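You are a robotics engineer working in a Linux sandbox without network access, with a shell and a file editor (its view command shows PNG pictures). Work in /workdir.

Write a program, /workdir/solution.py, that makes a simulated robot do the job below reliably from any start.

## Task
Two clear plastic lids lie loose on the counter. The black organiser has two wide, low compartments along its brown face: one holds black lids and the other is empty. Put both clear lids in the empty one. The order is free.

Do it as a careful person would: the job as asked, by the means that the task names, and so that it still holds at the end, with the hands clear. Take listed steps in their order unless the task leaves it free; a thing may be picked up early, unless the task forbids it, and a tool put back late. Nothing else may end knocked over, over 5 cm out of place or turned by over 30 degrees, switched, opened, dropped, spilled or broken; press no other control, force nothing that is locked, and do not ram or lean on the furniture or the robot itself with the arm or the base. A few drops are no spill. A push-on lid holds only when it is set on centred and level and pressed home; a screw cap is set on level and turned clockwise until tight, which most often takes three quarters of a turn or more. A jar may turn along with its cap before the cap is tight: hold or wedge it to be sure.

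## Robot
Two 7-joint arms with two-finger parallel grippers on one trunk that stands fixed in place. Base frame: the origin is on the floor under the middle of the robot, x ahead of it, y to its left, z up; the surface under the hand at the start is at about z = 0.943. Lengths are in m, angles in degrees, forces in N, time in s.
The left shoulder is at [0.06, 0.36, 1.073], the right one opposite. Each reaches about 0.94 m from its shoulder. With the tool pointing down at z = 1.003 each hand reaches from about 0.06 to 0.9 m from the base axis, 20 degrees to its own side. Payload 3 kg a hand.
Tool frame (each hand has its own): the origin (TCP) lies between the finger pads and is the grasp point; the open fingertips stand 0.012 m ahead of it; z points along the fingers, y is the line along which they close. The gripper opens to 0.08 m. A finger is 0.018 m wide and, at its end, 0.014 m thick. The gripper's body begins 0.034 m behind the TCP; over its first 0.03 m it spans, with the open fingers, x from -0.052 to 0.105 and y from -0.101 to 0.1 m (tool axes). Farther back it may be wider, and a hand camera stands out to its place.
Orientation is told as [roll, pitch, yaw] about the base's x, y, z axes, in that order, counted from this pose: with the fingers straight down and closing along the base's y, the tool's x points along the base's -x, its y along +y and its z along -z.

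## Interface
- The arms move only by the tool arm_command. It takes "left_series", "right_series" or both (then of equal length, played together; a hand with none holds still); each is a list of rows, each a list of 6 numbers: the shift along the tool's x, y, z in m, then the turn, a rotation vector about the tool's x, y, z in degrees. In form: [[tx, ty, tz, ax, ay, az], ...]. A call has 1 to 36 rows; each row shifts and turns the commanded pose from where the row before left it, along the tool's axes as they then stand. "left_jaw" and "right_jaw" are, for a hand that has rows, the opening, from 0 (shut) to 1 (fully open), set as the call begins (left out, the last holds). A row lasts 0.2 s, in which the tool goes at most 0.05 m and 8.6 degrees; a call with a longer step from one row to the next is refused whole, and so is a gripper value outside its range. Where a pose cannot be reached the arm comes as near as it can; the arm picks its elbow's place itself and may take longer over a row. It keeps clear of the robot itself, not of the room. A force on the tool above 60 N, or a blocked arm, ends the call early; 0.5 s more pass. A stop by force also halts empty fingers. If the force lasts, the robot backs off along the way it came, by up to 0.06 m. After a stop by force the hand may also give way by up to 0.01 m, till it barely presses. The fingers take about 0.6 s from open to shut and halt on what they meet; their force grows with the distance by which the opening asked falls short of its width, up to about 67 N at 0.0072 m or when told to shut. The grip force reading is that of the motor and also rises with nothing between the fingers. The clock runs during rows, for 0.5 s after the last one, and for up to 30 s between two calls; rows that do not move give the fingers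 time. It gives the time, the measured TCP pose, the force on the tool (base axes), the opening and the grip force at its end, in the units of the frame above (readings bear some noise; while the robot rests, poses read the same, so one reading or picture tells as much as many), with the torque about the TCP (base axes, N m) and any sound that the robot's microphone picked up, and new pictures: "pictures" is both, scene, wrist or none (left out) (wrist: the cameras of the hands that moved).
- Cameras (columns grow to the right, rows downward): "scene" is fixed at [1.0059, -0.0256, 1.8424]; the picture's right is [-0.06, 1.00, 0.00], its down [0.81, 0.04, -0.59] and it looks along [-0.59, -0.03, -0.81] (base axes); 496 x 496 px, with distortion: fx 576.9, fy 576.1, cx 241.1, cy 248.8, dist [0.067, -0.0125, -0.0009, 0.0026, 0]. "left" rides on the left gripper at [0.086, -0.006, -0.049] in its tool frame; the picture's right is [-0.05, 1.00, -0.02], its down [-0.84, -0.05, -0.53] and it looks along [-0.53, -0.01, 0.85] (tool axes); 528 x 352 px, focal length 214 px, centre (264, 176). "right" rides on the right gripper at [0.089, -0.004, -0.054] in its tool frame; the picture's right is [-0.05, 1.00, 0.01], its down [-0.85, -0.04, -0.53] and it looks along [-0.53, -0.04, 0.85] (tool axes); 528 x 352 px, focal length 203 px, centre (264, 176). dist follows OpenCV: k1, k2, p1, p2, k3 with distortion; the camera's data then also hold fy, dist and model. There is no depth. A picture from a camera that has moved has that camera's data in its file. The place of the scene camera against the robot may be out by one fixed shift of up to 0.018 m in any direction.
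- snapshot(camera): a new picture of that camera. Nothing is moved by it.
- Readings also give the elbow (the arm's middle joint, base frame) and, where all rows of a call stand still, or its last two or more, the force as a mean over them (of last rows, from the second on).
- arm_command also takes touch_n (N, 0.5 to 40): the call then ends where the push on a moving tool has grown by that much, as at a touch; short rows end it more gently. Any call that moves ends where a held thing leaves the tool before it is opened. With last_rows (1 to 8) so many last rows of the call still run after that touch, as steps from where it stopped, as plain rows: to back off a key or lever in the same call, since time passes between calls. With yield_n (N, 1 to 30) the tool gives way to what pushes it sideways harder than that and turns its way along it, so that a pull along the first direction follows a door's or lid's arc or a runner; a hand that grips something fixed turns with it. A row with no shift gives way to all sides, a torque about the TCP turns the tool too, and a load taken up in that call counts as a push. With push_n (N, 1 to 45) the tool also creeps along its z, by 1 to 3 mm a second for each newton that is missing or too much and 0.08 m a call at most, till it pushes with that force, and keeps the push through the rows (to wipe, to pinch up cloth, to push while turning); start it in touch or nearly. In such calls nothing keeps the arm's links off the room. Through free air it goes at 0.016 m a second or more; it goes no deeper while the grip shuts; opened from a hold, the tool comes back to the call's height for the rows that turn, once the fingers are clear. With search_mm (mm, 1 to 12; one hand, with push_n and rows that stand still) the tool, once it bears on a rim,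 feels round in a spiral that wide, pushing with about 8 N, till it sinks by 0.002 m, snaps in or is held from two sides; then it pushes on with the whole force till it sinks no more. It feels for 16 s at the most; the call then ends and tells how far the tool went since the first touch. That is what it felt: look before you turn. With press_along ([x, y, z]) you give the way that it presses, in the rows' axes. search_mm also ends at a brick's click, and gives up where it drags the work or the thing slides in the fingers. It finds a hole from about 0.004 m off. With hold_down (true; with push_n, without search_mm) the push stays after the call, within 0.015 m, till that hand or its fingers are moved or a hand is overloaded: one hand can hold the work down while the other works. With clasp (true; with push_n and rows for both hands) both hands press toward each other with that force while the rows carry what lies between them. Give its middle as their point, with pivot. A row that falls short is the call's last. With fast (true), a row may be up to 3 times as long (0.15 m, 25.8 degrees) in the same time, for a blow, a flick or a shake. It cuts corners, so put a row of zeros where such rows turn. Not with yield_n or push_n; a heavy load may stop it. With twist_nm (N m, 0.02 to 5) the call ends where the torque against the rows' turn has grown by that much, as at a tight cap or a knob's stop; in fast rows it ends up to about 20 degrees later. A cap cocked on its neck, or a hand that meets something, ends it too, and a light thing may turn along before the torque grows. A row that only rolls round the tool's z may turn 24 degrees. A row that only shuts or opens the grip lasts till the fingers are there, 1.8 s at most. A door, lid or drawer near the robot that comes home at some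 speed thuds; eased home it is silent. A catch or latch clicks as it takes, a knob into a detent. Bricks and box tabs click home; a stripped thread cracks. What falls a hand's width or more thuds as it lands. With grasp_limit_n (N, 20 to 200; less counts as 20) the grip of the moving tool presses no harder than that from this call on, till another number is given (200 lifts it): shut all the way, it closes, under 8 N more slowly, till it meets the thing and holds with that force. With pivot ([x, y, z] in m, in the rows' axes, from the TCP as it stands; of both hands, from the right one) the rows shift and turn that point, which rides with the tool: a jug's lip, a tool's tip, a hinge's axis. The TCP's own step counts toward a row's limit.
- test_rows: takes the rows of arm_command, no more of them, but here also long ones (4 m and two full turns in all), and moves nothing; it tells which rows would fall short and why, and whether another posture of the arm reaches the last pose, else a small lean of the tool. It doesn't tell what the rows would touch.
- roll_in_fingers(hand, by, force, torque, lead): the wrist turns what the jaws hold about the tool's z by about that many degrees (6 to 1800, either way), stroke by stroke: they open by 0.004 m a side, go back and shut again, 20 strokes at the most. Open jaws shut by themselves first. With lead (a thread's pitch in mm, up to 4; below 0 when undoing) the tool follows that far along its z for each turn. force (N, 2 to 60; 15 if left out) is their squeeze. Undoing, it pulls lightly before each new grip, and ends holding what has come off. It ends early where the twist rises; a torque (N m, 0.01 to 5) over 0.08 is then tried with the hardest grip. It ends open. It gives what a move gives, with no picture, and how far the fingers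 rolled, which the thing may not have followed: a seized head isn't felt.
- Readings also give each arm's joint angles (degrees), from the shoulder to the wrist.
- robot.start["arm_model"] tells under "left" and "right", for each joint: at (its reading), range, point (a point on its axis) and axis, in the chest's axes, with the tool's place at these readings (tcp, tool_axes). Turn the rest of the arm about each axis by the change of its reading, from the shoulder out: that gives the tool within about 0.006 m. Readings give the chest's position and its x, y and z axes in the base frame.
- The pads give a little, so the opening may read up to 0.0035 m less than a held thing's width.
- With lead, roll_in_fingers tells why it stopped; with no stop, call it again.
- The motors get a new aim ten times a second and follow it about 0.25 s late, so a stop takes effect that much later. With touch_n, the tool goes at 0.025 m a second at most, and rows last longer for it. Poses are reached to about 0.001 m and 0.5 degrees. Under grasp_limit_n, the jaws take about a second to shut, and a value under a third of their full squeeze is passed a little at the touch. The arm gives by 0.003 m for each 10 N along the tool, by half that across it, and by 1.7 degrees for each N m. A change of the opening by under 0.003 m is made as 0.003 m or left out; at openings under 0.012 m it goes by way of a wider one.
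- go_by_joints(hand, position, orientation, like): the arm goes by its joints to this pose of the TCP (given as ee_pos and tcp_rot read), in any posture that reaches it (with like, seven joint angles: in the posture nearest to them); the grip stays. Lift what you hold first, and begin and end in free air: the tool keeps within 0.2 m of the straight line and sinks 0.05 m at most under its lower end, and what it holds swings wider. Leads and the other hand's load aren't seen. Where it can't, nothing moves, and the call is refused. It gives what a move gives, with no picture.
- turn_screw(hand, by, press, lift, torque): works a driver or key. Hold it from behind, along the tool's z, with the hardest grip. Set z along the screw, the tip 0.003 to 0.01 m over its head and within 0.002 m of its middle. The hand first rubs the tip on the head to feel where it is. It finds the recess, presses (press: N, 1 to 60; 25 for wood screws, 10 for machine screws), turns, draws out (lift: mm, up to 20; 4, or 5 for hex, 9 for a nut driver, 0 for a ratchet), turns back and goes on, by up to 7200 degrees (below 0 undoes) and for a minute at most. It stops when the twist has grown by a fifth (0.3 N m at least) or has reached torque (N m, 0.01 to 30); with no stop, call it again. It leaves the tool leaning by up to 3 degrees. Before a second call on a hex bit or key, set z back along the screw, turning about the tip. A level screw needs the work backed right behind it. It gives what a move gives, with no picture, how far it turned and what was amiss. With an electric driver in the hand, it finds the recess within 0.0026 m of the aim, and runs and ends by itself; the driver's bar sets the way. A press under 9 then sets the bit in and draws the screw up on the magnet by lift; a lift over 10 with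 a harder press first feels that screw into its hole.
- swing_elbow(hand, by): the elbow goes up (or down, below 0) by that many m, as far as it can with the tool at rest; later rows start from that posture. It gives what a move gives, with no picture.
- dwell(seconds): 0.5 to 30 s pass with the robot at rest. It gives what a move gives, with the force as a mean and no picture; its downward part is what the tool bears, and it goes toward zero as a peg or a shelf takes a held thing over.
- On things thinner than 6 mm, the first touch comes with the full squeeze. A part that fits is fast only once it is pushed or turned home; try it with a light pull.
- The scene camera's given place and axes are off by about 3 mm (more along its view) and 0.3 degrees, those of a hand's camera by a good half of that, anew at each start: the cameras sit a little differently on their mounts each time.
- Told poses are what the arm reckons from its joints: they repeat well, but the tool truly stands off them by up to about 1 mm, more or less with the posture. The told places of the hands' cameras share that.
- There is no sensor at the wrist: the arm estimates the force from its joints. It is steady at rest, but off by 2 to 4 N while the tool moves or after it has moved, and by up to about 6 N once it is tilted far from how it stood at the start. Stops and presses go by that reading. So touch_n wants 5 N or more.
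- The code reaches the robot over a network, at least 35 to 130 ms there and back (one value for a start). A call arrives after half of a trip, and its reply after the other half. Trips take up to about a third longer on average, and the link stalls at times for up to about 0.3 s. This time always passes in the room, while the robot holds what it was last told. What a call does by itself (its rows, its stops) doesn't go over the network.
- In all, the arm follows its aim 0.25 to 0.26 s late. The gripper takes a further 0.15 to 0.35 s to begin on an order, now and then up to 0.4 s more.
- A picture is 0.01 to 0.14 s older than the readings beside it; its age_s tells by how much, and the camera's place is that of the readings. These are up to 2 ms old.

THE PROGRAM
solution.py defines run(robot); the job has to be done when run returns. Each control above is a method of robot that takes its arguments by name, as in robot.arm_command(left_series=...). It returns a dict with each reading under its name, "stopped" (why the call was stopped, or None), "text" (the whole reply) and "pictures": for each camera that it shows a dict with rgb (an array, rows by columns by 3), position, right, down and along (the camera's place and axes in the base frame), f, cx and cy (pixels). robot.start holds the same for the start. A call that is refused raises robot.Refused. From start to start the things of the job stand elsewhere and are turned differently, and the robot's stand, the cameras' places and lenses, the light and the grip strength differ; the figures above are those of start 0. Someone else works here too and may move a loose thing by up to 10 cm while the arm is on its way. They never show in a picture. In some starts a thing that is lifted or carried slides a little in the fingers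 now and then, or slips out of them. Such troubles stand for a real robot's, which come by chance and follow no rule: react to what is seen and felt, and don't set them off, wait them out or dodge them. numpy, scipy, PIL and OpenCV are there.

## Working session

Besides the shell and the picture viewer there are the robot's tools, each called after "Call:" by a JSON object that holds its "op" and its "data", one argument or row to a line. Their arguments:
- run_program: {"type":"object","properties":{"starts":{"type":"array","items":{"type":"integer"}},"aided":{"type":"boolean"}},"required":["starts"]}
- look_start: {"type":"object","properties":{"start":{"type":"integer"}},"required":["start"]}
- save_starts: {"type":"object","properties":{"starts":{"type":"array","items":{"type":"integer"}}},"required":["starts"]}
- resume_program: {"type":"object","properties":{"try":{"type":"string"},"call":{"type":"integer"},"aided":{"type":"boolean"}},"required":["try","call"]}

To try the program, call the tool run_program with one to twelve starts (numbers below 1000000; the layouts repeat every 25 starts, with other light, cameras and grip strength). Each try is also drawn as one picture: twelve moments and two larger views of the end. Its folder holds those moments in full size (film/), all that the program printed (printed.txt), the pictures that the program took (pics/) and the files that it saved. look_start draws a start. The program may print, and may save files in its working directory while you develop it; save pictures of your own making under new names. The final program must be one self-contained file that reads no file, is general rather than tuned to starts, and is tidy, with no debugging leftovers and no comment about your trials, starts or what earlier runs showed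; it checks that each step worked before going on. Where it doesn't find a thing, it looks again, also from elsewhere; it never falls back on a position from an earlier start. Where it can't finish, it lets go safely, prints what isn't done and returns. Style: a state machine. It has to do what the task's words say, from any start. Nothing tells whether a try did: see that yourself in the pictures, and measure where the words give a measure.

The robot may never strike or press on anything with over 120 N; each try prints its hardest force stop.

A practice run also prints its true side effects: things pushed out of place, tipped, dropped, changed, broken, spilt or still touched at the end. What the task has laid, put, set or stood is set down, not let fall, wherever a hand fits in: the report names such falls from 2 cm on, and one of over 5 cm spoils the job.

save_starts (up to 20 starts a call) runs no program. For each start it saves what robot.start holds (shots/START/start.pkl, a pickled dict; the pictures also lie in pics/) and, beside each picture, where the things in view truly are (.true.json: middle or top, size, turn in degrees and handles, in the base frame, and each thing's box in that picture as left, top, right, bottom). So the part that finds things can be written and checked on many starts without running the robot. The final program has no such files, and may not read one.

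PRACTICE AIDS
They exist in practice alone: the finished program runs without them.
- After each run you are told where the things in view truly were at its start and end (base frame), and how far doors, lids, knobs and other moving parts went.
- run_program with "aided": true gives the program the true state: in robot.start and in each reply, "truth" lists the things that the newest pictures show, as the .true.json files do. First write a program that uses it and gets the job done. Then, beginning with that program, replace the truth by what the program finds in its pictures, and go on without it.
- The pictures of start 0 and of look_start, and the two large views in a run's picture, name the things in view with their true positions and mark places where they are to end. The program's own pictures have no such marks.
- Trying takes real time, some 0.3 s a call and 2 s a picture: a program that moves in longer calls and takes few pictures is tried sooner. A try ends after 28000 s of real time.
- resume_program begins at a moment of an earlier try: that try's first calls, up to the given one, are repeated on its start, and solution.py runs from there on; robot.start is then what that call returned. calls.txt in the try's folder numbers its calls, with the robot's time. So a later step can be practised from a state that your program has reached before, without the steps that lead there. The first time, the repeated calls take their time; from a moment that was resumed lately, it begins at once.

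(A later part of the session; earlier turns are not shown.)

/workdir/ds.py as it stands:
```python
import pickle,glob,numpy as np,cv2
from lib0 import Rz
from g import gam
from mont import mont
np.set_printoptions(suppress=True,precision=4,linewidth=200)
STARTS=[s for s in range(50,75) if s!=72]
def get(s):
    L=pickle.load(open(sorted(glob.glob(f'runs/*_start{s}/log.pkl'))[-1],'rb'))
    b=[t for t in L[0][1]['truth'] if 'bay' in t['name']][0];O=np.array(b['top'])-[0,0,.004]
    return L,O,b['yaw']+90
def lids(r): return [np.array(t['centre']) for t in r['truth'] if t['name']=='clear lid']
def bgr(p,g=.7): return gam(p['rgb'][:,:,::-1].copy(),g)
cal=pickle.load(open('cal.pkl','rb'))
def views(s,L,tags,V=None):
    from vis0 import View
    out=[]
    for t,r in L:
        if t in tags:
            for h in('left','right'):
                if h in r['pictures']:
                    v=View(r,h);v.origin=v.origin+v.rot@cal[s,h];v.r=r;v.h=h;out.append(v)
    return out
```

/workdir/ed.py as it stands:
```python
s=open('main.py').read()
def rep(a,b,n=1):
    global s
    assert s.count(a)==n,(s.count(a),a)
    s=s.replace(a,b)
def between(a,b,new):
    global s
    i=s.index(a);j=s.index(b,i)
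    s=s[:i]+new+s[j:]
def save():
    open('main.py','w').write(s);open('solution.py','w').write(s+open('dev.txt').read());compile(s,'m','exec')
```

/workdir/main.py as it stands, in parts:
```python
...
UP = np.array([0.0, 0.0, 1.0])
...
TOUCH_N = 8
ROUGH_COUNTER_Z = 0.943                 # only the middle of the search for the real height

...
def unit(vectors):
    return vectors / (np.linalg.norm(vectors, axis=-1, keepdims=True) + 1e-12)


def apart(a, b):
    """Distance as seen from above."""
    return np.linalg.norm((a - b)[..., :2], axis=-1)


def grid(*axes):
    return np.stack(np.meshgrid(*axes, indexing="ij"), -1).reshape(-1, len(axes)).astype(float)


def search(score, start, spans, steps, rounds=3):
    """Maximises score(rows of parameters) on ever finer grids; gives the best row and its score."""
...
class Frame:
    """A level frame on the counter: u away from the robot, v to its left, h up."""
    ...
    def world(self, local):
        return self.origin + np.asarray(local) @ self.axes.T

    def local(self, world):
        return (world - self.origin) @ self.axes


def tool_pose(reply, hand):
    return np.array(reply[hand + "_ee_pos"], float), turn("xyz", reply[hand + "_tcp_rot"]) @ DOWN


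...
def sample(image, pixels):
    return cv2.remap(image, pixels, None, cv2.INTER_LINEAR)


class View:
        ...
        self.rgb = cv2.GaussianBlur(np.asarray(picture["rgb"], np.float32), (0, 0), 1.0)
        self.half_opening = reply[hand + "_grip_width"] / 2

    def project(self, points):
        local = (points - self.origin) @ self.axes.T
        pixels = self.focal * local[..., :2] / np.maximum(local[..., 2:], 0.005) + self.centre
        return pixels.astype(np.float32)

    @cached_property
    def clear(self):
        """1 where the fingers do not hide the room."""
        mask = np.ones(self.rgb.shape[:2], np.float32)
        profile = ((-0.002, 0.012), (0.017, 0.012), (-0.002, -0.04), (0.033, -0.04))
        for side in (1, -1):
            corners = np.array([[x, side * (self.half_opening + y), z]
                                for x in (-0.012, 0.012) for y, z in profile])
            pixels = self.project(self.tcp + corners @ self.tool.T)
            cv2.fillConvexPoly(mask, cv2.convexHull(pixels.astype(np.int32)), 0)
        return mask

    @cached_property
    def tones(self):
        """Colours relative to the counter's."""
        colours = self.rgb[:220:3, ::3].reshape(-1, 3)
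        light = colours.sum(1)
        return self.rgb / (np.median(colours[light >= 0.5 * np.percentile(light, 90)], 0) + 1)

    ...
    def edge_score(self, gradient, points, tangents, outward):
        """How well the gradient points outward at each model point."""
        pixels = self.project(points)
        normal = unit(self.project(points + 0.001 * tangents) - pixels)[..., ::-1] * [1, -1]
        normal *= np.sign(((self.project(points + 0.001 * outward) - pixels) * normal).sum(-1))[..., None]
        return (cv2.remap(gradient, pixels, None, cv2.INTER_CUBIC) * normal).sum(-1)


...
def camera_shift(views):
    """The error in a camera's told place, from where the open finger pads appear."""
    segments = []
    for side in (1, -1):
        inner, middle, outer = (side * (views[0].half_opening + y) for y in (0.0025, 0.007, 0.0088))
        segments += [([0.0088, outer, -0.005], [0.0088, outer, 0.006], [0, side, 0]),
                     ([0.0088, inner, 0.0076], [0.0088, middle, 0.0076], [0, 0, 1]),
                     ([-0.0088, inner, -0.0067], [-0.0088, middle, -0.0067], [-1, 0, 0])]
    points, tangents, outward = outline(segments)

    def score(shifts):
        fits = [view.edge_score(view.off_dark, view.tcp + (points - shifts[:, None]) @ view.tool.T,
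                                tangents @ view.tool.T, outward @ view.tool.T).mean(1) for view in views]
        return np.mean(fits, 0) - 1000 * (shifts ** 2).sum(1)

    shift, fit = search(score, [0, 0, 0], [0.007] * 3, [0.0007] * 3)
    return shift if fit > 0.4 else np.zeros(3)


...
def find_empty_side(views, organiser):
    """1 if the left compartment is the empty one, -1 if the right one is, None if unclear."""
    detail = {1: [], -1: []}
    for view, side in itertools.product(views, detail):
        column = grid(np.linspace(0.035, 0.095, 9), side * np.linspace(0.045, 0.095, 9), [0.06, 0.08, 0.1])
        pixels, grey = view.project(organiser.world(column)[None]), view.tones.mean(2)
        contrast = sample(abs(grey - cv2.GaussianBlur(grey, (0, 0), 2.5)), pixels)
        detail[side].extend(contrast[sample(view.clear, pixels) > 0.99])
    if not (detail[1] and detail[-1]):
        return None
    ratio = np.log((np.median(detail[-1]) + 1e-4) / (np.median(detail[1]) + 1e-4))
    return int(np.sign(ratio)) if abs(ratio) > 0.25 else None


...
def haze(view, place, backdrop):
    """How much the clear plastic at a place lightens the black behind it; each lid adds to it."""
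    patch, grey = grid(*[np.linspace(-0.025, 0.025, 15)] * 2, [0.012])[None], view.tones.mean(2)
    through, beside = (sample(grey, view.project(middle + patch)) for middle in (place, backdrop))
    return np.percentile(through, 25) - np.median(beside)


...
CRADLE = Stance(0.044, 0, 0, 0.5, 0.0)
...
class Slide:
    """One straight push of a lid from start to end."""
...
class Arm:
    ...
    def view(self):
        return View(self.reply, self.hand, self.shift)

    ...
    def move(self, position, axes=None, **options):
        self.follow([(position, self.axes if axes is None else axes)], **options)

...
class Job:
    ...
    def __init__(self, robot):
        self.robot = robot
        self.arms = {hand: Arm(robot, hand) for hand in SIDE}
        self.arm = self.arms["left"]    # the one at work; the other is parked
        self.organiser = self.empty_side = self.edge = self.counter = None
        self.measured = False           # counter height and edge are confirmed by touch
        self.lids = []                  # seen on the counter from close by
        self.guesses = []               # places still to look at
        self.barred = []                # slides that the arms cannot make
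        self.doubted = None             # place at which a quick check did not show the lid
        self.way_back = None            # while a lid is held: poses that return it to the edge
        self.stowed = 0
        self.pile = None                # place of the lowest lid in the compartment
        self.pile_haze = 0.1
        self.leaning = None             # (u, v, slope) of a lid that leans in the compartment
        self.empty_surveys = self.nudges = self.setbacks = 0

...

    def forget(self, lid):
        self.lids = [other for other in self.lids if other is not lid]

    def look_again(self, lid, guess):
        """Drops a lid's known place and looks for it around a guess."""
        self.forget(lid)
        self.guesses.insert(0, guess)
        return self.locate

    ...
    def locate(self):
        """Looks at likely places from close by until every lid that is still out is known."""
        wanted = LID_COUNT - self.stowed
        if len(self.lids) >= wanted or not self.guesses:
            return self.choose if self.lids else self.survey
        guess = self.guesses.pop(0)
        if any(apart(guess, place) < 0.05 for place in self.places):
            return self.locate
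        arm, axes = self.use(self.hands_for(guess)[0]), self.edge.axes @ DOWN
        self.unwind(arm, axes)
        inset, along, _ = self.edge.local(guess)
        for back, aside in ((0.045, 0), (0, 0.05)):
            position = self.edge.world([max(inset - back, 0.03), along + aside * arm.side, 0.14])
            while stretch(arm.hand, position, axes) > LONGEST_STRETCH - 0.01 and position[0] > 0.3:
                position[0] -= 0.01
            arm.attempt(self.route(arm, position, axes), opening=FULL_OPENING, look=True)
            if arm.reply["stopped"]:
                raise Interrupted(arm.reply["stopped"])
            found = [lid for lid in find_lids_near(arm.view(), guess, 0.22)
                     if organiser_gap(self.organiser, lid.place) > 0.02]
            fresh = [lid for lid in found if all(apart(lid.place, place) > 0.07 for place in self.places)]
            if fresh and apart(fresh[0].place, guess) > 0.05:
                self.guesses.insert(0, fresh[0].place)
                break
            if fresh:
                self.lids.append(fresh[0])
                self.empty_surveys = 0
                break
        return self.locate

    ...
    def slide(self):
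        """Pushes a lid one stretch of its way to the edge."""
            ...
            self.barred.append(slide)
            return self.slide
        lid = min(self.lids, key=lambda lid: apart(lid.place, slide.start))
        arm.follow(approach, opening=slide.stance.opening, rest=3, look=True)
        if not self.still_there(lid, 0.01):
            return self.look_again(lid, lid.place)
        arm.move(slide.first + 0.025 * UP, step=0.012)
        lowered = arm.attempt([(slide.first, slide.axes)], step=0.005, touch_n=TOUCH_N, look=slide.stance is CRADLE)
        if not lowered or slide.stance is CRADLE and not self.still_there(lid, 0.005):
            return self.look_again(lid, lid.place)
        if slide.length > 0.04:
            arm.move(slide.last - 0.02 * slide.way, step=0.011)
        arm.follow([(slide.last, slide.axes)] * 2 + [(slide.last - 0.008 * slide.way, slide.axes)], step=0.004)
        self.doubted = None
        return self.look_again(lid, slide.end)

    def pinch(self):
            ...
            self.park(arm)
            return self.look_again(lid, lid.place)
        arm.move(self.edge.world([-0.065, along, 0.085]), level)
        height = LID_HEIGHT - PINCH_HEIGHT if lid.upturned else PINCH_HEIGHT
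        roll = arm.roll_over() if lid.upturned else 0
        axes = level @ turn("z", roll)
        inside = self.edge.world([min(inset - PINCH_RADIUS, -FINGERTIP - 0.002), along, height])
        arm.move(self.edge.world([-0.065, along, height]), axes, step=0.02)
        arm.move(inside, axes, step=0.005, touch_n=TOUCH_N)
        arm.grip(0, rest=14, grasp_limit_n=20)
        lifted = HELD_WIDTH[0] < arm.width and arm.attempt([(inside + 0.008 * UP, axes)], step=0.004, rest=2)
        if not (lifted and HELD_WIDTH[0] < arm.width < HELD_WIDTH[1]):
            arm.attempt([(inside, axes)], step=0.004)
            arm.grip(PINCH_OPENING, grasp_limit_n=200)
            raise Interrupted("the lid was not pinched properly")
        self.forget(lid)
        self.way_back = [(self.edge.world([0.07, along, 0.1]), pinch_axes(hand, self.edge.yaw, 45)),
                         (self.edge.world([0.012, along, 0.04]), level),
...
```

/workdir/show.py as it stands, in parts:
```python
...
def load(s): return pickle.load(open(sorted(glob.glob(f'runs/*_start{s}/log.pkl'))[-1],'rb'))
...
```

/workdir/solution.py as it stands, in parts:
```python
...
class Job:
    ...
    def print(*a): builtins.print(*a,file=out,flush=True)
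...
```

```bash
cd /workdir && python3 - <<'E'
from ed import *
between('''    def score(shifts):
        fits = [view.edge_score(view.off_dark''','''    shift, fit = search(score, [0, 0, 0]''','''    def pad_fit(view, shifts):
        """Edges count only with the dark pad just inside them, not the grey finger."""
        model, out = view.tcp + (points - shifts[:, None]) @ view.tool.T, outward @ view.tool.T
        dark = np.clip((0.55 - sample(view.grey, view.project(model - 0.0015 * out))) / 0.2, 0, 1)
        return (dark * view.edge_score(view.off_dark, model, tangents @ view.tool.T, out)).mean(1)

    def score(shifts):
        return np.mean([pad_fit(view, shifts) for view in views], 0) - 1000 * (shifts ** 2).sum(1)

''')
rep('''    @cached_property
    def brown(self):''','''    @cached_property
    def grey(self):
        return self.tones.mean(2)

    @cached_property
    def brown(self):''')
rep('''        pixels, grey = view.project(organiser.world(column)[None]), view.tones.mean(2)
        contrast = sample(abs(grey - cv2.GaussianBlur(grey, (0, 0), 2.5)), pixels)
''','''        pixels = view.project(organiser.world(column)[None])
        contrast = sample(abs(view.grey - cv2.GaussianBlur(view.grey, (0, 0), 2.5)), pixels)
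''')
rep('''    patch, grey = grid(*[np.linspace(-0.025, 0.025, 15)] * 2, [0.012])[None], view.tones.mean(2)
    through, beside = (sample(grey, view.project(middle + patch)) for middle in (place, backdrop))
''','''    patch = grid(*[np.linspace(-0.025, 0.025, 15)] * 2, [0.012])[None]
    through, beside = (sample(view.grey, view.project(middle + patch)) for middle in (place, backdrop))
''')
rep('''        self.barred = []                # slides that the arms cannot make
''','''        self.barred = []                # slides that the arms cannot make
        self.steered_to = None          # where the fingers left a lid, known better than a picture tells
''')
rep('''            if fresh:
                self.lids.append(fresh[0])
''','''            if fresh:
                as_left = self.steered_to is not None and apart(fresh[0].place, self.steered_to) < CAMERA_ERROR
                self.lids.append(fresh[0]._replace(place=self.steered_to) if as_left else fresh[0])
''')
rep('''ROUGH_COUNTER_Z = 0.943 ''','''CAMERA_ERROR = 0.008                    # at most, in the place of a lid seen from close by
ROUGH_COUNTER_Z = 0.943 ''')
rep('''        if not lowered or slide.stance is CRADLE''','''        if not lowered:
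            self.barred.append(slide)
        if not lowered or slide.stance is CRADLE''')
rep('''        self.doubted = None
        return self.look_again(lid, slide.end)''','''        self.doubted, self.steered_to = None, slide.end if slide.stance is CRADLE else None
        return self.look_again(lid, slide.end)''')
rep('''        arm.move(inside, axes, step=0.005, touch_n=TOUCH_N)
''','''        self.steered_to = None
        arm.move(inside, axes, step=0.005, touch_n=TOUCH_N)
''')
save()
E
cat > t15.py <<'E'
# how well does the end of a cradle slide predict the lid's true place?
import pickle,glob,numpy as np
from main import *
np.set_printoptions(suppress=True,precision=1,linewidth=200)
out=[]
for f in sorted(glob.glob('runs/0[23]*/log.pkl')):
    L=pickle.load(open(f,'rb'))
    for (s0,r0),(s1,r1) in zip(L,L[1:]):
        if s0=='slide' and s1=='locate' and not r0.get('pictures') and r1.get('pictures'):
            h=list(r1['pictures'])[0];p,a=tool_pose(r0,h)
            if abs(r0[h+'_grip_width']-.044)>.003 or a[2,2]>-.99: continue
            way=unit(a[:,0]*[1,1,0]);sl=Slide(CRADLE,np.zeros(3),way*.1)
            e=p+0.008*way-sl.offset
            ts=[np.array(t['centre']) for t in r1['truth'] if t['name']=='clear lid']
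            if not ts: continue
            d=min(ts,key=lambda t:apart(t,e))-e
            out.append((d@way*1e3,d@np.cross(UP,way)*1e3))
            if np.hypot(*out[-1])>3: print(f,r0['call'],np.array(out[-1]))
out=np.array(out);print(len(out));print(np.percentile(out,[0,2,10,50,90,98,100],axis=0).T)
E
python3 t15.py
```

```text
runs/027_start222/log.pkl 35 [2.5 3.8]
runs/037_start349/log.pkl 22 [ 3.3 -4.6]
runs/037_start349/log.pkl 29 [ 2.  -8.2]
110
[[-1.7 -1.5 -1.  -0.1  0.7  1.9  3.3]
 [-8.2 -1.5 -0.7  0.   0.7  1.2  3.8]]
```

```bash
cd /workdir && python3 - <<'E'
from ed import *
rep('''        self.steered_to = None          # where the fingers left a lid, known better than a picture tells
''','''        self.steered_to = None          # where the cradling fingers left a lid
''')
rep('''                as_left = self.steered_to is not None and apart(fresh[0].place, self.steered_to) < CAMERA_ERROR
                self.lids.append(fresh[0]._replace(place=self.steered_to) if as_left else fresh[0])
''','''                self.remember(fresh[0])
''')
rep('''    def forget(self, lid):''','''    def remember(self, lid):
        """Notes a lid; if it lies where the fingers left it, their measure counts as much as the camera's."""
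        if self.steered_to is not None and apart(lid.place, self.steered_to) < CAMERA_ERROR:
            lid = lid._replace(place=(lid.place + self.steered_to) / 2)
        self.lids.append(lid)

    def forget(self, lid):''')
rep("CAMERA_ERROR = 0.008","CAMERA_ERROR = 0.009")
save()
E
cat > bias.txt <<'E'

_cs=camera_shift
def camera_shift(views):
    rng=np.random.default_rng(int(views[0].focal*10))
    return _cs(views)+0.005*unit(rng.normal(size=3)*[1,1,.6])
E
cat main.py dev.txt bias.txt > solution.py
```

```text
(no output)
```

Call:
{"op": "run_program", "data": {
  "starts": [53003,349,222,107,112,119,121,110],
  "aided": true
}}

```text
start 53003: the program ran to its end; ended at 294 s after 110 calls; force stops 0; side effects: none; picture: runs/042_start53003/film.png
truly, at the start (base frame, m): clear lid middle [0.648, -0.084, 0.957], turned 88.0 degrees; organiser front left bay top [0.87, 0.189, 0.951], turned -81.0 degrees; clear lid middle [0.588, 0.107, 0.957], turned -29.0 degrees
truly, at the end (base frame, m): clear lid middle [0.871, 0.19, 0.961], turned 142.0 degrees; organiser front left bay top [0.87, 0.189, 0.951], turned -81.0 degrees; clear lid middle [0.849, 0.179, 0.972], turned -26.0 degrees; clear plastic cup middle [0.479, -0.617, 1.0], turned -63.0 degrees; clear plastic cup middle [0.586, -0.467, 1.0], turned -43.0 degrees; lid middle [0.671, -0.747, 1.157], turned -90.0 degrees
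truly, parts that move: top counter chest drawer slides from 0 (shut) to 475 (open) mm: 0 at the start, 0 to 0 on the way, 0 at the end; second counter chest drawer slides from 0 (shut) to 475 (open) mm: 0 at the start, 0 to 0 on the way, 0 at the end
Done: both clear lids lie in the compartment that was empty.

start 349: the program ran to its end; ended at 262 s after 95 calls; force stops 0; side effects: none; picture: runs/042_start349/film.png
truly, at the start (base frame, m): clear lid middle [0.763, 0.194, 0.951], turned 124.0 degrees; organiser front left bay top [0.935, 0.151, 0.945], turned -99.0 degrees; clear lid middle [0.663, 0.339, 0.951], turned 86.0 degrees
truly, at the end (base frame, m): clear lid middle [0.915, 0.158, 0.966], turned 115.0 degrees; organiser front left bay top [0.936, 0.151, 0.945], turned -99.0 degrees; clear lid middle [0.965, 0.152, 0.955], turned 79.0 degrees; clear plastic cup middle [0.549, -0.489, 0.994], turned -25.0 degrees; clear plastic cup middle [0.663, -0.448, 0.994], turned -35.0 degrees
truly, parts that move: top counter chest drawer slides from 0 (shut) to 475 (open) mm: 0 at the start, 0 to 0 on the way, 0 at the end; second counter chest drawer slides from 0 (shut) to 475 (open) mm: 0 at the start, 0 to 0 on the way, 0 at the end
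Done: both clear lids lie in the compartment that was empty.

start 222: the program ran to its end; ended at 258 s after 98 calls; force stops 0; side effects: none; picture: runs/042_start222/film.png
truly, at the start (base frame, m): clear lid middle [0.521, -0.154, 0.949], turned 150.0 degrees; organiser front left bay top [0.776, 0.131, 0.944], turned -88.0 degrees; clear lid middle [0.489, 0.246, 0.949], turned -6.0 degrees; black lid middle [0.769, -0.013, 1.033], turned -111.0 degrees
truly, at the end (base frame, m): clear lid middle [0.806, 0.138, 0.953], turned 173.0 degrees; clear lid middle [0.754, 0.134, 0.964], turned -11.0 degrees; clear plastic cup middle [0.494, -0.565, 0.993], turned 35.0 degrees; clear plastic cup middle [0.632, -0.405, 0.993], turned -103.0 degrees; paper cup middle [0.601, 0.626, 0.986], turned -80.0 degrees
truly, parts that move: top counter chest drawer slides from 0 (shut) to 475 (open) mm: 0 at the start, 0 to 0 on the way, 0 at the end; second counter chest drawer slides from 0 (shut) to 475 (open) mm: 0 at the start, 0 to 0 on the way, 0 at the end
Done: both clear lids lie in the compartment that was empty.

start 107: the program ran to its end; ended at 302 s after 114 calls; force stops 0; side effects: none; picture: runs/042_start107/film.png
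truly, at the start (base frame, m): clear lid middle [0.505, -0.051, 0.947], turned -23.0 degrees; organiser front left bay top [0.671, 0.092, 0.941], turned -80.0 degrees; clear lid middle [0.508, 0.309, 0.947], turned -131.0 degrees; black lid middle [0.685, -0.051, 1.03], turned -102.0 degrees; black lid middle [0.685, -0.051, 1.022], turned 111.0 degrees; black lid middle [0.684, -0.051, 1.014], turned 10.0 degrees; black lid middle [0.684, -0.051, 1.006], turned 157.0 degrees; black lid middle [0.684, -0.05, 0.998], turned -12.0 degrees; black lid middle [0.684, -0.05, 0.99], turned 21.0 degrees; black lid middle [0.684, -0.05, 0.982], turned 100.0 degrees; black lid middle [0.684, -0.05, 0.974], turned -69.0 degrees; paper cup middle [0.82, -0.025, 1.108], turned 2.0 degrees; black lid middle [0.684, -0.05, 0.966], turned -125.0 degrees; black lid middle [0.684, -0.05, 0.958], turned -1.0 degrees; black lid middle [0.684, -0.05, 0.95], turned -102.0 degrees; paper cup middle [0.801, 0.078, 1.108], turned -177.0 degrees
truly, at the end (base frame, m): clear lid middle [0.702, 0.086, 0.951], turned -94.0 degrees; organiser front left bay top [0.671, 0.092, 0.941], turned -80.0 degrees; clear lid middle [0.65, 0.089, 0.961], turned -125.0 degrees; clear plastic cup middle [0.552, -0.561, 0.99], turned -41.0 degrees; paper cup middle [0.584, 0.625, 0.983], turned -39.0 degrees; lid middle [0.711, -0.683, 1.147], turned -84.0 degrees; clear plastic cup middle [0.695, -0.416, 0.99], turned -47.0 degrees
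truly, parts that move: top counter chest drawer slides from 0 (shut) to 475 (open) mm: 0 at the start, 0 to 0 on the way, 0 at the end; second counter chest drawer slides from 0 (shut) to 475 (open) mm: 0 at the start, 0 to 0 on the way, 0 at the end
measure: the counter is not at the height where it was seen
measure: the counter is not at the height where it was seen
Done: both clear lids lie in the compartment that was empty.

start 112: the program ran to its end; ended at 312 s after 124 calls; force stops 0; side effects: none; picture: runs/042_start112/film.png
truly, at the start (base frame, m): clear lid middle [0.63, -0.21, 0.955], turned 34.0 degrees; organiser front left bay top [0.848, -0.061, 0.95], turned -82.0 degrees; clear lid middle [0.702, -0.053, 0.955], turned 170.0 degrees
truly, at the end (base frame, m): clear lid middle [0.868, -0.058, 0.959], turned 44.0 degrees; organiser front left bay top [0.848, -0.061, 0.95], turned -82.0 degrees; clear lid middle [0.836, -0.062, 0.97], turned 176.0 degrees; clear plastic cup middle [0.569, -0.676, 0.998], turned 10.0 degrees; clear plastic cup middle [0.653, -0.574, 0.998], turned -139.0 degrees; paper cup middle [0.685, 0.483, 0.992], turned -44.0 degrees
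truly, parts that move: top counter chest drawer slides from 0 (shut) to 475 (open) mm: 0 at the start, 0 to 0 on the way, 0 at the end; second counter chest drawer slides from 0 (shut) to 475 (open) mm: 0 at the start, 0 to 0 on the way, 0 at the end
Done: both clear lids lie in the compartment that was empty.

start 119: the program ran to its end; ended at 52 s after 19 calls; force stops 0; side effects: none; picture: runs/042_start119/film.png
truly, at the start (base frame, m): clear lid middle [0.585, 0.004, 0.958], turned 63.0 degrees; organiser front left bay top [0.809, 0.214, 0.953], turned -105.0 degrees; clear lid middle [0.558, 0.292, 0.958], turned -46.0 degrees
truly, at the end (base frame, m): clear lid middle [0.585, 0.004, 0.958], turned 63.0 degrees; organiser front left bay top [0.809, 0.214, 0.953], turned -105.0 degrees; clear lid middle [0.558, 0.292, 0.958], turned -46.0 degrees; clear plastic cup middle [0.482, -0.608, 1.002], turned 6.0 degrees; paper cup middle [0.557, 0.588, 0.995], turned -97.0 degrees; clear plastic cup middle [0.602, -0.587, 1.002], turned -107.0 degrees; clear plastic cup middle [0.632, -0.474, 1.002], turned -125.0 degrees
truly, parts that move: second counter chest drawer slides from 0 (shut) to 475 (open) mm: 0 at the start, 0 to 0 on the way, 0 at the end
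measure: the counter is not at the height where it was seen
measure: the counter is not at the height where it was seen
Not done: 2 of 2 clear lids not seen lying in the compartment.

start 121: the program ran to its end; ended at 499 s after 188 calls; force stops 0; side effects: none; picture: runs/042_start121/film.png
truly, at the start (base frame, m): clear lid middle [0.666, -0.193, 0.946], turned -157.0 degrees; organiser front left bay top [0.818, -0.089, 0.94], turned -69.0 degrees; clear lid middle [0.622, -0.032, 0.946], turned -78.0 degrees; clear plastic cup middle [0.595, -0.493, 0.989], turned -71.0 degrees
truly, at the end (base frame, m): clear lid middle [0.776, -0.097, 0.984], turned -146.0 degrees; organiser front left bay top [0.82, -0.089, 0.94], turned -69.0 degrees; clear lid middle [0.847, -0.076, 0.95], turned -55.0 degrees; clear plastic cup middle [0.536, -0.649, 0.989], turned -15.0 degrees; clear plastic cup middle [0.595, -0.493, 0.989], turned -71.0 degrees; paper cup middle [0.561, 0.55, 0.983], turned -43.0 degrees
truly, parts that move: top counter chest drawer slides from 0 (shut) to 475 (open) mm: 0 at the start, 0 to 0 on the way, 0 at the end; second counter chest drawer slides from 0 (shut) to 475 (open) mm: 0 at the start, 0 to 0 on the way, 0 at the end
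stand: the lid did not go down into the compartment
stand: the lid did not go down into the compartment
Not done: 2 of 2 clear lids not seen lying in the compartment.

start 110: the program ran to its end; ended at 283 s after 107 calls; force stops 0; side effects: none; picture: runs/042_start110/film.png
truly, at the start (base frame, m): clear lid middle [0.568, -0.024, 0.947], turned 136.0 degrees; organiser front left bay top [0.733, 0.076, 0.941], turned -73.0 degrees; clear lid middle [0.46, 0.257, 0.947], turned 81.0 degrees; black lid middle [0.765, -0.065, 1.03], turned -95.0 degrees; black lid middle [0.765, -0.065, 1.022], turned 119.0 degrees; black lid middle [0.765, -0.064, 1.014], turned 18.0 degrees; black lid middle [0.765, -0.064, 1.006], turned 164.0 degrees; black lid middle [0.765, -0.064, 0.998], turned -5.0 degrees; black lid middle [0.765, -0.064, 0.99], turned 29.0 degrees; black lid middle [0.765, -0.064, 0.982], turned 107.0 degrees; black lid middle [0.765, -0.063, 0.974], turned -61.0 degrees; black lid middle [0.764, -0.063, 0.966], turned -118.0 degrees; paper cup middle [0.896, -0.022, 1.109], turned 9.0 degrees; black lid middle [0.764, -0.063, 0.959], turned 6.0 degrees; paper cup middle [0.865, 0.078, 1.109], turned -170.0 degrees
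truly, at the end (base frame, m): clear lid middle [0.726, 0.073, 0.951], turned 145.0 degrees; clear lid middle [0.718, 0.075, 0.959], turned 94.0 degrees; clear plastic cup middle [0.474, -0.59, 0.99], turned -56.0 degrees; clear plastic cup middle [0.6, -0.423, 0.99], turned -90.0 degrees; clear plastic cup middle [0.649, -0.607, 0.99], turned -1.0 degrees
truly, parts that move: second counter chest drawer slides from 0 (shut) to 475 (open) mm: 0 at the start, 0 to 0 on the way, 0 at the end; top counter chest drawer slides from 0 (shut) to 475 (open) mm: 0 at the start, 0 to 0 on the way, 0 at the end
Done: both clear lids lie in the compartment that was empty.
```

```bash
cd /workdir && cat runs/042_start121/trace.txt | cut -c1-230; python3 - <<'E'
import pickle,glob,numpy as np
np.set_printoptions(suppress=True,precision=1,linewidth=200)
o={};q=[]
for f in sorted(glob.glob('runs/0[123]*/log.pkl')):
    L=pickle.load(open(f,'rb'))
    m=[r for s,r in L if s=='measure'];n=[r for s,r in L if s=='locate'];st=[r for s,r in L if s=='stand']
    if m and n and m[0].get('edge'): 
        o[f.split('start')[1]]=(m[0]['edge'][0][2]-n[0]['edge'][0][2])*1e3
print(np.sort(list(o.values())))
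E
```

```text
0 survey l  [[0.66, -0.19], [0.62, -0.03]]  fit 0.20[1 0] fit 0.27[ 3 -3]
3 measure l   
14 locate r  [([0.3556, -0.2213], '', 0.69, 0.005)] 
17 locate r  [([0.3246, -0.0577], '', 0.68, 0.0046)] 
18 slide r   (0.044, 0, 18) 5 0.095 fit 0.46[1 1]
24 locate r  [([0.233, -0.0565], '', 0.69, 0.0041)] 
25 slide r    7 0.098 fit 0.55[0 1] fit 0.34[0 1]
31 locate r  [([0.1369, -0.0593], '', 0.69, 0.0024)] 
32 slide r    18 0.131 fit 0.46[2 2] fit 0.36[1 2]
38 locate r  [([0.0125, -0.0889], '', 0.68, 0.0028)] 
39 pinch l 0.0048   fit 0.74[0 2]
49 lift l   
51 carry l 0.0044 [([-0.001, -0.012, 0.02], 70)] 
52 stand l   
   call 58 [('stopped in row 8 (left hand)', "the force on the tool changed by as much as was asked; the commanded pose now lies on the row's line, as far along as the tool got")]
56 flatten l 0.0  
59 inspect l  [([-0.109, 0.017, 0.009], 0), ([0.019, 0.066, 0.048], 56)]  fit 0.13UP[-21 -21] haze 0.03999999910593033 haze 0.03799999877810478 haze 0.03500000014901161 haze 0.03400000184774399
63 slide r   (0.044, 0, 18) 5 0.095 fit 0.43[1 0]
69 locate r  [([0.2648, -0.2194], '', 0.69, 0.0042)] 
70 slide r    -40 0.183 fit 0.65[ 1 -3] fit 0.36[ 1 -3]
76 locate r  [([0.1372, -0.0896], '', 0.68, 0.0026)] 
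77 slide r    5 0.127 fit 0.56[2 1] fit 0.29[2 1]
83 locate r  [([0.0122, -0.0892], '', 0.67, 0.003)] 
84 pinch l 0.0033   fit 0.75[0 1]
94 lift l   
96 carry l 0.0033 [([0.0, -0.008, 0.026], 63)] 
   call 99 [('stopped in row 10 (left hand)', "the force on the tool changed by as much as was asked; the commanded pose now lies on the row's line, as far along as the tool got")]
97 stand l   
99 recover l   
107 survey l  [[0.31, -0.09]]  fit 0.21[5 2]
110 locate l  [([0.0066, -0.0883], '', 0.67, 0.0025)] 
111 pinch l 0.0799   fit 0.72[5 1]
116 locate l  [([0.0069, -0.0886], '', 0.65, 0.0021)] 
117 pinch l 0.0033   fit 0.73[5 1]
125 lift l   
127 carry l 0.0033 [([-0.001, -0.008, 0.025], 62)] 
   call 130 [('stopped in row 11 (left hand)', "the force on the tool changed by as much as was asked; the commanded pose now lies on the row's line, as far along as the tool got")]
128 stand l   
130 recover l   
138 survey l  [[0.31, -0.09]]  fit 0.19[5 0]
141 locate l  [([0.0065, -0.0873], '', 0.67, 0.0027)] 
142 pinch l 0.0037   fit 0.73[5 1]
150 lift l   
152 carry l 0.0037 [([-0.001, -0.011, 0.025], 67)] 
153 stand l   
   call 159 [('stopped in row 11 (left hand)', "the force on the tool changed by as much as was asked; the commanded pose now lies on the row's line, as far along as the tool got")]
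157 flatten l 0.0  
160 inspect l  [([0.027, 0.067, 0.047], 42), ([0.1, 0.063, 0.013], 0)]  ning [ 0.023  0.07  42.001]
   call 164 [('stopped in row 11 (left hand)', "the force on the tool changed by as much as was asked; the commanded pose now lies on the row's line, as far along as the tool got")]
162 flatten l 0.0  
165 inspect l  [([0.028, 0.067, 0.047], 41), ([0.101, 0.063, 0.013], 0)]  ning [ 0.024  0.07  41.501]
   call 169 [('stopped in row 11 (left hand)', "the force on the tool changed by as much as was asked; the commanded pose now lies on the row's line, as far along as the tool got")]
167 flatten l 0.0  
170 inspect l  [([0.028, 0.067, 0.047], 41), ([0.102, 0.063, 0.013], 0)]  ning [ 0.025  0.07  41.501]
   call 174 [('stopped in row 11 (left hand)', "the force on the tool changed by as much as was asked; the commanded pose now lies on the row's line, as far along as the tool got")]
172 flatten l 0.0  
175 inspect l  [([0.028, 0.068, 0.047], 41), ([0.102, 0.063, 0.013], 0)]  ning [ 0.025  0.072 41.501] fit 0.76[27  9] haze 0.46000000834465027 haze 0.4699999988079071 haze 0.5230000019073486 haze 0.5360000133514404
179 survey l  [] 
182 survey l  [] 
185 survey l  [] Traceback (most recent call last):
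  File "<stdin>", line 6, in <module>
ValueError: too many values to unpack (expected 2)
```

```bash
cd /workdir && cat show.py; python3 - <<'E'
import pickle,glob,numpy as np,cv2
from main import *
np.set_printoptions(suppress=True,precision=3,linewidth=200)
L=pickle.load(open('runs/042_start121/log.pkl','rb'))
ims=[]
for s,r in L:
    if r['call'] in list(range(52,62))+list(range(153,166)):
        b=[t for t in r.get('truth',[]) if 'bay' in t['name']]
        if b: 
            yaw=b[0]['yaw']+90 if 'yaw' in b[0] else -69+90
            T=Frame(np.array(b[0]['top'])-[0,0,.004],yaw);T=Frame(T.world([-.070,-.064,0]),yaw)
        O=Frame(*r['org']);p,a=tool_pose(r,'left')
        print(r['call'],s,'tcp',T.local(p),'org err',T.local(O.world([0,.067,0])),round(O.yaw-T.yaw,1),'F',np.array(r['left_ft_force'])@T.axes,'M',np.array(r['left_moment'])@T.axes,[(T.local(np.array(t['centre'])),t['tilt']) for t in r.get('truth',[]) if t['name']=='clear lid' and r.get('pictures')])
        if r.get('pictures'): ims.append(cv2.putText(np.asarray(r['pictures']['left']['rgb'])[:,:,::-1].copy(),str(r['call']),(5,20),0,.7,(0,0,255),2))
while len(ims)%3: ims.append(ims[0]*0)
cv2.imwrite('v/a.jpg',cv2.resize(np.vstack([np.hstack(ims[i:i+3]) for i in range(0,len(ims),3)]),None,fx=.94,fy=.94))
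o={}
for f in sorted(glob.glob('runs/0[123]*/log.pkl')):
  try:
    L=pickle.load(open(f,'rb'))
    m=[r for s,r in L if s=='measure'];n=[r for s,r in L if s=='locate']
    o[f.split('start')[1]]=(m[0]['edge'][0][2]-n[0]['edge'][0][2])*1e3
  except Exception: pass
print(np.sort(list(o.values())).round(1))
E
```

```text
import sys,glob,pickle,numpy as np,cv2,main as M
from ds import bgr,mont
def load(s): return pickle.load(open(sorted(glob.glob(f'runs/*_start{s}/log.pkl'))[-1],'rb'))
def draw(t,r,h,ov=True):
    v=M.View(r,h,r['shift'][h]);i=bgr(r['pictures'][h])
    if ov and r['org']:
        for p in v.project(M.Frame(*r['org']).world(M.face_outline()[0])): cv2.circle(i,(int(np.clip(p[0],-9,999)+.5),int(np.clip(p[1],-9,999)+.5)),1,(0,255,0),-1)
    cv2.putText(i,f"{r['call']} {t}",(5,20),0,.7,(0,0,255),2);return i
if __name__=='__main__':
    ims=[]
    for a in sys.argv[1:]:
        s,cs=a.split(':');cs=cs.split(',')
        for t,r in load(s):
            if str(r['call']) in cs or t in cs: ims+=[draw(t,r,h) for h in r['pictures'] if h!='scene']
    mont(ims[:12],3,'v/a.jpg',.9)
52 carry tcp [-0.103  0.07   0.114] org err [-0.003  0.069  0.001] -0.4 F [-1.092  1.062 -1.8  ] M [-0.121  0.186  0.13 ] [(array([-0.109,  0.021,  0.01 ]), 0), (array([-0.105,  0.069,  0.092]), 70)]
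53 stand tcp [-0.009  0.071  0.119] org err [-0.001  0.071  0.001] -0.1 F [-1.787 -1.028 -0.3  ] M [-0.114  0.065  0.15 ] [(array([-0.109,  0.021,  0.01 ]), 0), (array([-0.006,  0.071,  0.098]), 59)]
54 stand tcp [0.016 0.071 0.074] org err [-0.001  0.071  0.001] -0.1 F [-1.931 -0.008 -0.1  ] M [-0.205  0.025  0.31 ] []
55 stand tcp [0.016 0.071 0.074] org err [-0.001  0.071  0.001] -0.1 F [-1.888 -0.454  0.2  ] M [-0.166  0.042  0.33 ] []
56 stand tcp [-0.012  0.071  0.11 ] org err [-0.001  0.071  0.001] -0.1 F [-1.752  0.458  0.6  ] M [-0.046  0.103  0.03 ] []
57 flatten tcp [-0.027  0.071  0.099] org err [-0.001  0.071  0.001] -0.1 F [-1.206 -0.073 -0.2  ] M [0.006 0.212 0.22 ] []
58 flatten tcp [-0.024  0.069  0.093] org err [-0.001  0.071  0.001] -0.1 F [-2.398  0.171  0.6  ] M [-0.075  0.083  0.17 ] []
59 flatten tcp [-0.009  0.071  0.1  ] org err [-0.001  0.071  0.001] -0.1 F [-6.858  1.668 12.7  ] M [-0.297  0.007  0.19 ] []
60 inspect tcp [-0.027  0.071  0.161] org err [-0.001  0.071  0.001] -0.1 F [-2.218 -0.755 -0.9  ] M [ 0.007 -0.067  0.08 ] []
61 inspect tcp [-0.027  0.072  0.162] org err [-0.001  0.071  0.001] -0.1 F [-2.47  -0.016 -0.8  ] M [-0.075  0.029  0.13 ] [(array([-0.109,  0.021,  0.01 ]), 0), (array([0.019, 0.07 , 0.049]), 56)]
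153 carry tcp [-0.1    0.068  0.115] org err [0.    0.065 0.001] -0.6 F [-1.069 -0.554 -1.5  ] M [-0.106  0.03   0.31 ] [(array([-0.097,  0.066,  0.088]), 67), (array([0.078, 0.065, 0.014]), 0)]
154 stand tcp [-0.009  0.071  0.12 ] org err [-0.     0.07   0.001] -0.1 F [-2.125 -0.791 -1.3  ] M [-0.124 -0.017  0.4  ] [(array([-0.001,  0.07 ,  0.095]), 56), (array([0.078, 0.065, 0.014]), 0)]
155 stand tcp [0.016 0.07  0.08 ] org err [-0.     0.07   0.001] -0.1 F [-3.137 -0.081  4.   ] M [-0.058  0.044  0.16 ] []
156 stand tcp [0.016 0.07  0.08 ] org err [-0.     0.07   0.001] -0.1 F [-1.407 -0.317 -0.8  ] M [-0.047  0.072  0.15 ] []
157 stand tcp [-0.011  0.071  0.107] org err [-0.     0.07   0.001] -0.1 F [-1.134 -1.279 -1.8  ] M [-0.013  0.134  0.01 ] []
158 flatten tcp [-0.026  0.07   0.098] org err [-0.     0.07   0.001] -0.1 F [-0.998 -0.367 -1.   ] M [-0.103  0.179  0.12 ] []
159 flatten tcp [-0.019  0.07   0.083] org err [-0.     0.07   0.001] -0.1 F [-2.534 -0.741 -0.7  ] M [-0.021 -0.11   0.25 ] []
160 flatten tcp [-0.008  0.07   0.094] org err [-0.     0.07   0.001] -0.1 F [-7.051  0.886  5.2  ] M [-0.216  0.051  0.1  ] []
161 inspect tcp [-0.029  0.07   0.169] org err [-0.     0.07   0.001] -0.1 F [-1.069 -0.554 -1.2  ] M [-0.182  0.027  0.16 ] []
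162 inspect tcp [-0.029  0.071  0.169] org err [-0.     0.07   0.001] -0.1 F [-1.242 -0.166 -1.   ] M [-0.062  0.034  0.11 ] [(array([0.026, 0.07 , 0.048]), 42), (array([0.1  , 0.066, 0.014]), 0)]
163 flatten tcp [-0.026  0.07   0.098] org err [-0.     0.07   0.001] -0.1 F [-2.075 -0.382 -1.5  ] M [-0.061 -0.159  0.04 ] []
164 flatten tcp [-0.02   0.07   0.083] org err [-0.001  0.071  0.001] -0.1 F [-2.756 -0.763  0.9  ] M [-0.114  0.151  0.15 ] []
165 flatten tcp [-0.009  0.07   0.094] org err [-0.001  0.071  0.001] -0.1 F [-6.47   1.841  5.6  ] M [-0.185  0.189 -0.06 ] []
[-6.3 -3.2 -2.8 -2.6 -2.4 -2.3 -2.2 -2.1 -2.  -1.7 -1.7 -1.5 -1.4 -1.2 -1.2 -1.2 -1.1 -1.  -1.  -0.8 -0.5 -0.1  0.1  0.2  0.2  0.3  0.5  0.5  0.6  0.6  0.9  0.9  1.   1.1  1.2  1.3  1.3  1.5  1.8
  1.8  1.9  2.   2.3  2.4  2.4  2.5  2.6  2.6  2.7  2.9  3.   3.   3.2  3.4  3.6  4.5  6.5]
```

View /workdir/v/a.jpg

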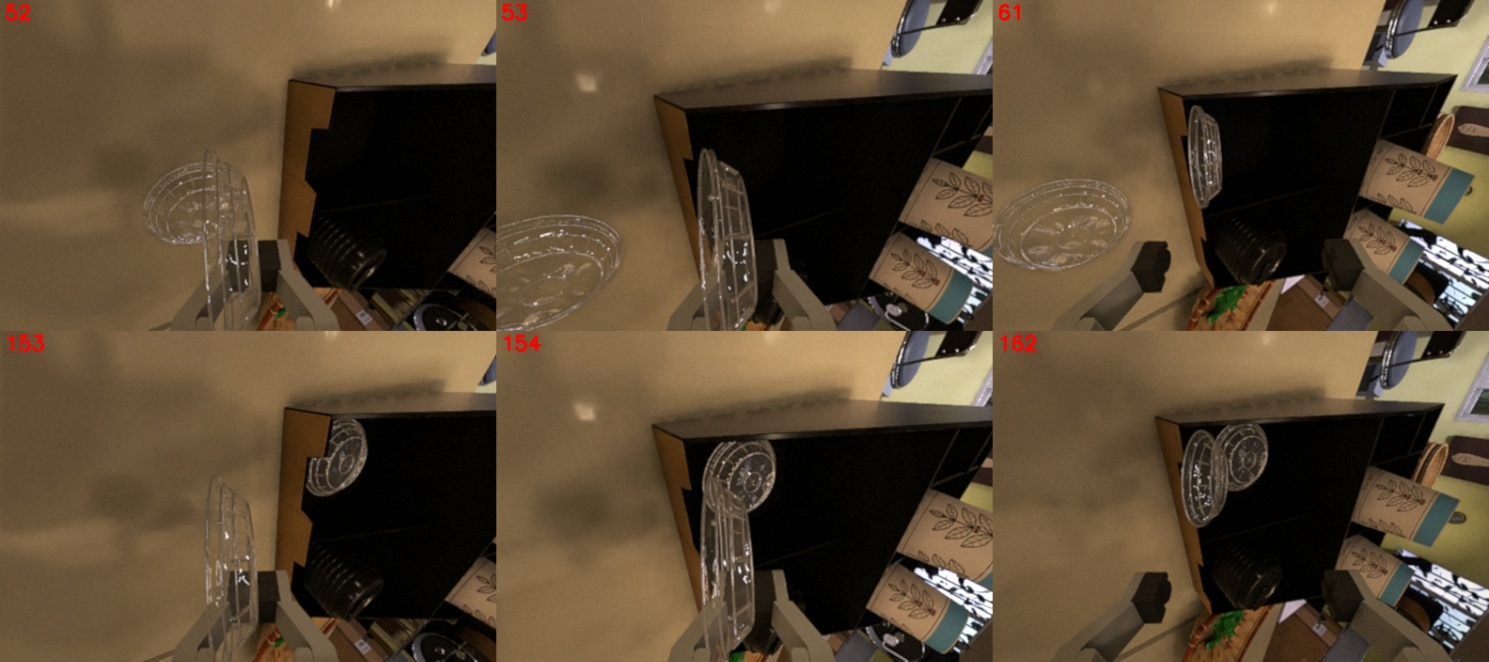

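```bash
cd /workdir && for f in runs/02[6-9]*/trace.txt runs/03*/trace.txt runs/04*/trace.txt; do echo -n "$(echo $f | cut -d/ -f2): "; grep -E "carry" $f | sed -E 's/.*carry (.) ([0-9.]+) \[\(\[([^]]*)\], ([0-9]+).*/\2[\3]\4/' | tr -d ' ' | tr '\n' ' '; echo "flatten $(grep -c flatten $f) stops $(grep -c 'stopped in' $f)"; done | cut -c1-150
```

```text
026_start200: 0.0038[-0.0,0.007,0.026]62 0.0038[0.002,-0.008,0.027]62 flatten 2 stops 0
026_start206: 0.0041[-0.001,-0.008,0.026]62 0.0041[0.0,-0.007,0.027]62 flatten 2 stops 0
026_start218: 0.0052[-0.001,0.009,0.026]66 0.005[0.0,0.009,0.025]65 flatten 2 stops 0
026_start219: 0.0042[-0.0,-0.008,0.024]62 0.0039[-0.0,-0.007,0.025]62 flatten 2 stops 0
027_start127: 0.0049[-0.0,0.007,0.026]64 0.0041[0.001,-0.007,0.026]62 flatten 2 stops 0
027_start128: 0.0044[0.001,-0.007,0.026]62 0.0037[0.001,-0.008,0.025]62 flatten 2 stops 0
027_start205: 0.0042[0.002,0.008,0.026]62 0.0045[-0.001,-0.008,0.026]62 flatten 2 stops 0
027_start208: 0.0034[-0.001,-0.008,0.026]63 0.0039[-0.0,-0.008,0.026]62 flatten 2 stops 0
027_start209: 0.0045[0.0,-0.007,0.026]62 0.0042[-0.001,-0.008,0.026]62 flatten 2 stops 0
027_start210: 0.0038[-0.001,-0.008,0.025]62 0.0038[0.0,0.009,0.026]62 flatten 2 stops 0
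027_start211: 0.0036[0.001,-0.01,0.026]63 0.0042[0.0,-0.007,0.027]62 flatten 2 stops 0
027_start214: 0.0045[-0.0,-0.007,0.026]62 0.005[-0.0,0.008,0.025]63 flatten 2 stops 0
027_start217: 0.0039[0.001,0.009,0.026]62 0.0039[0.001,-0.007,0.026]63 flatten 2 stops 0
027_start222: 0.0038[-0.0,-0.007,0.025]62 0.0035[0.001,0.008,0.026]62 flatten 2 stops 0
027_start223: 0.0037[0.0,0.007,0.026]62 0.0037[0.001,-0.007,0.026]62 flatten 2 stops 0
027_start224: 0.004[0.0,-0.007,0.025]62 0.004[0.002,-0.008,0.026]63 flatten 2 stops 0
028_start201: 44carryl0.0[] 0.0046[0.0,-0.008,0.026]63 0.0041[0.0,-0.009,0.026]64 flatten 2 stops 0
028_start204: 48carryl0.0[] 0.0042[-0.001,-0.009,0.025]65 0.0036[-0.0,-0.007,0.026]62 flatten 2 stops 0
028_start207: 46carryr0.0[] 0.0038[0.0,0.008,0.027]63 0.0038[0.0,-0.009,0.025]63 flatten 2 stops 0
028_start212: 50carryl0.0[] 0.0046[-0.001,-0.011,0.025]70 0.0033[0.0,-0.008,0.025]62 flatten 2 stops 0
028_start213: 0.0032[-0.0,0.008,0.026]62 0.0046[-0.0,-0.009,0.026]62 flatten 2 stops 1
028_start215: 0.0043[0.001,-0.008,0.027]62 0.0047[0.0,-0.008,0.027]64 flatten 2 stops 0
029_start202: 46carryr0.0[] 0.0036[-0.0,0.009,0.026]65 0.0036[-0.001,-0.008,0.026]62 flatten 2 stops 0
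029_start203: 0.0051[0.001,-0.008,0.026]64 78carryl0.0035[] 0.0035[0.0,-0.009,0.026]63 flatten 2 stops 0
029_start213: 43carryr0.0[] 71carryl0.0048[] 0.0039[0.001,0.007,0.026]62 flatten 2 stops 0
029_start215: 0.0036[0.001,-0.01,0.026]67 0.0047[-0.0,-0.007,0.026]62 0.0043[0.001,-0.007,0.026]62 flatten 2 stops 0
029_start216: 0.0045[0.001,0.007,0.025]62 0.0039[-0.0,0.008,0.025]63 0.0048[0.002,-0.011,0.023]71 flatten 2 stops 0
029_start220: 0.0037[-0.001,0.007,0.025]62 0.0044[0.0,-0.008,0.026]64 0.0041[-0.0,0.009,0.025]64 flatten 2 stops 1
029_start221: 0.0041[0.001,-0.007,0.026]62 88carryl0.0048[] 0.0044[0.001,-0.007,0.026]62 flatten 2 stops 0
029_start226: 0.0053[0.001,-0.008,0.027]64 84carryl0.0038[] 0.0038[-0.001,0.01,0.025]65 flatten 2 stops 0
030_start225: 0.0044[0.0,0.006,0.026]62 0.0049[0.0,-0.011,0.025]70 flatten 2 stops 1
030_start231: 0.0039[-0.0,-0.008,0.026]62 0.0039[0.001,-0.009,0.025]62 flatten 2 stops 0
030_start240: 0.0046[0.0,-0.006,0.026]62 0.0034[0.0,-0.008,0.026]63 flatten 5 stops 0
030_start241: 0.0039[0.0,0.007,0.026]62 0.0041[0.002,-0.009,0.026]65 flatten 2 stops 0
033_start318: 0.0038[0.001,0.008,0.026]63 0.0042[0.002,0.007,0.027]62 flatten 2 stops 0
037_start326: 0.0047[-0.0,-0.007,0.027]62 0.004[-0.0,-0.008,0.027]62 flatten 2 stops 0
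037_start331: 0.0038[0.0,-0.008,0.026]62 0.0037[0.0,-0.007,0.026]62 flatten 2 stops 0
037_start336: 0.0034[-0.0,-0.008,0.026]62 0.0035[0.0,-0.009,0.025]63 flatten 2 stops 0
037_start343: 0.0034[-0.0,0.008,0.026]62 0.0034[0.001,0.007,0.025]61 flatten 2 stops 0
037_start349: 0.0033[0.001,-0.009,0.026]62 0.0043[0.001,-0.007,0.025]62 flatten 2 stops 0
037_start368: 0.0039[0.0,0.009,0.026]64 0.0047[-0.0,0.008,0.027]63 flatten 2 stops 0
037_start374: 0.0041[0.0,-0.009,0.025]64 0.0041[0.0,-0.007,0.025]62 flatten 2 stops 0
037_start393: 0.0036[-0.001,0.008,0.026]62 0.0036[0.0,0.008,0.024]62 flatten 2 stops 0
041_start53003: flatten 0 stops 0
042_start107: 0.0053[0.001,-0.01,0.026]67 0.005[-0.002,0.009,0.026]66 flatten 2 stops 0
042_start110: 0.0044[0.002,-0.011,0.025]69 0.0033[-0.001,0.008,0.025]62 flatten 2 stops 0
042_start112: 0.004[-0.0,-0.007,0.026]62 0.0042[0.0,-0.006,0.025]62 flatten 2 stops 0
042_start119: flatten 0 stops 0
042_start121: 0.0044[-0.001,-0.012,0.02]70 0.0033[0.0,-0.008,0.026]63 0.0033[-0.001,-0.008,0.025]62 0.0037[-0.001,-0.011,0.025]67 flatten 5 stops 7
042_start222: 0.0038[-0.001,-0.007,0.025]61 0.0043[0.001,0.012,0.026]70 flatten 2 stops 0
042_start349: 0.0043[0.0,-0.012,0.027]69 0.0043[-0.0,-0.011,0.026]70 flatten 2 stops 0
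042_start53003: 0.0048[0.001,-0.008,0.026]62 0.0045[-0.001,-0.007,0.025]62 flatten 2 stops 0
```

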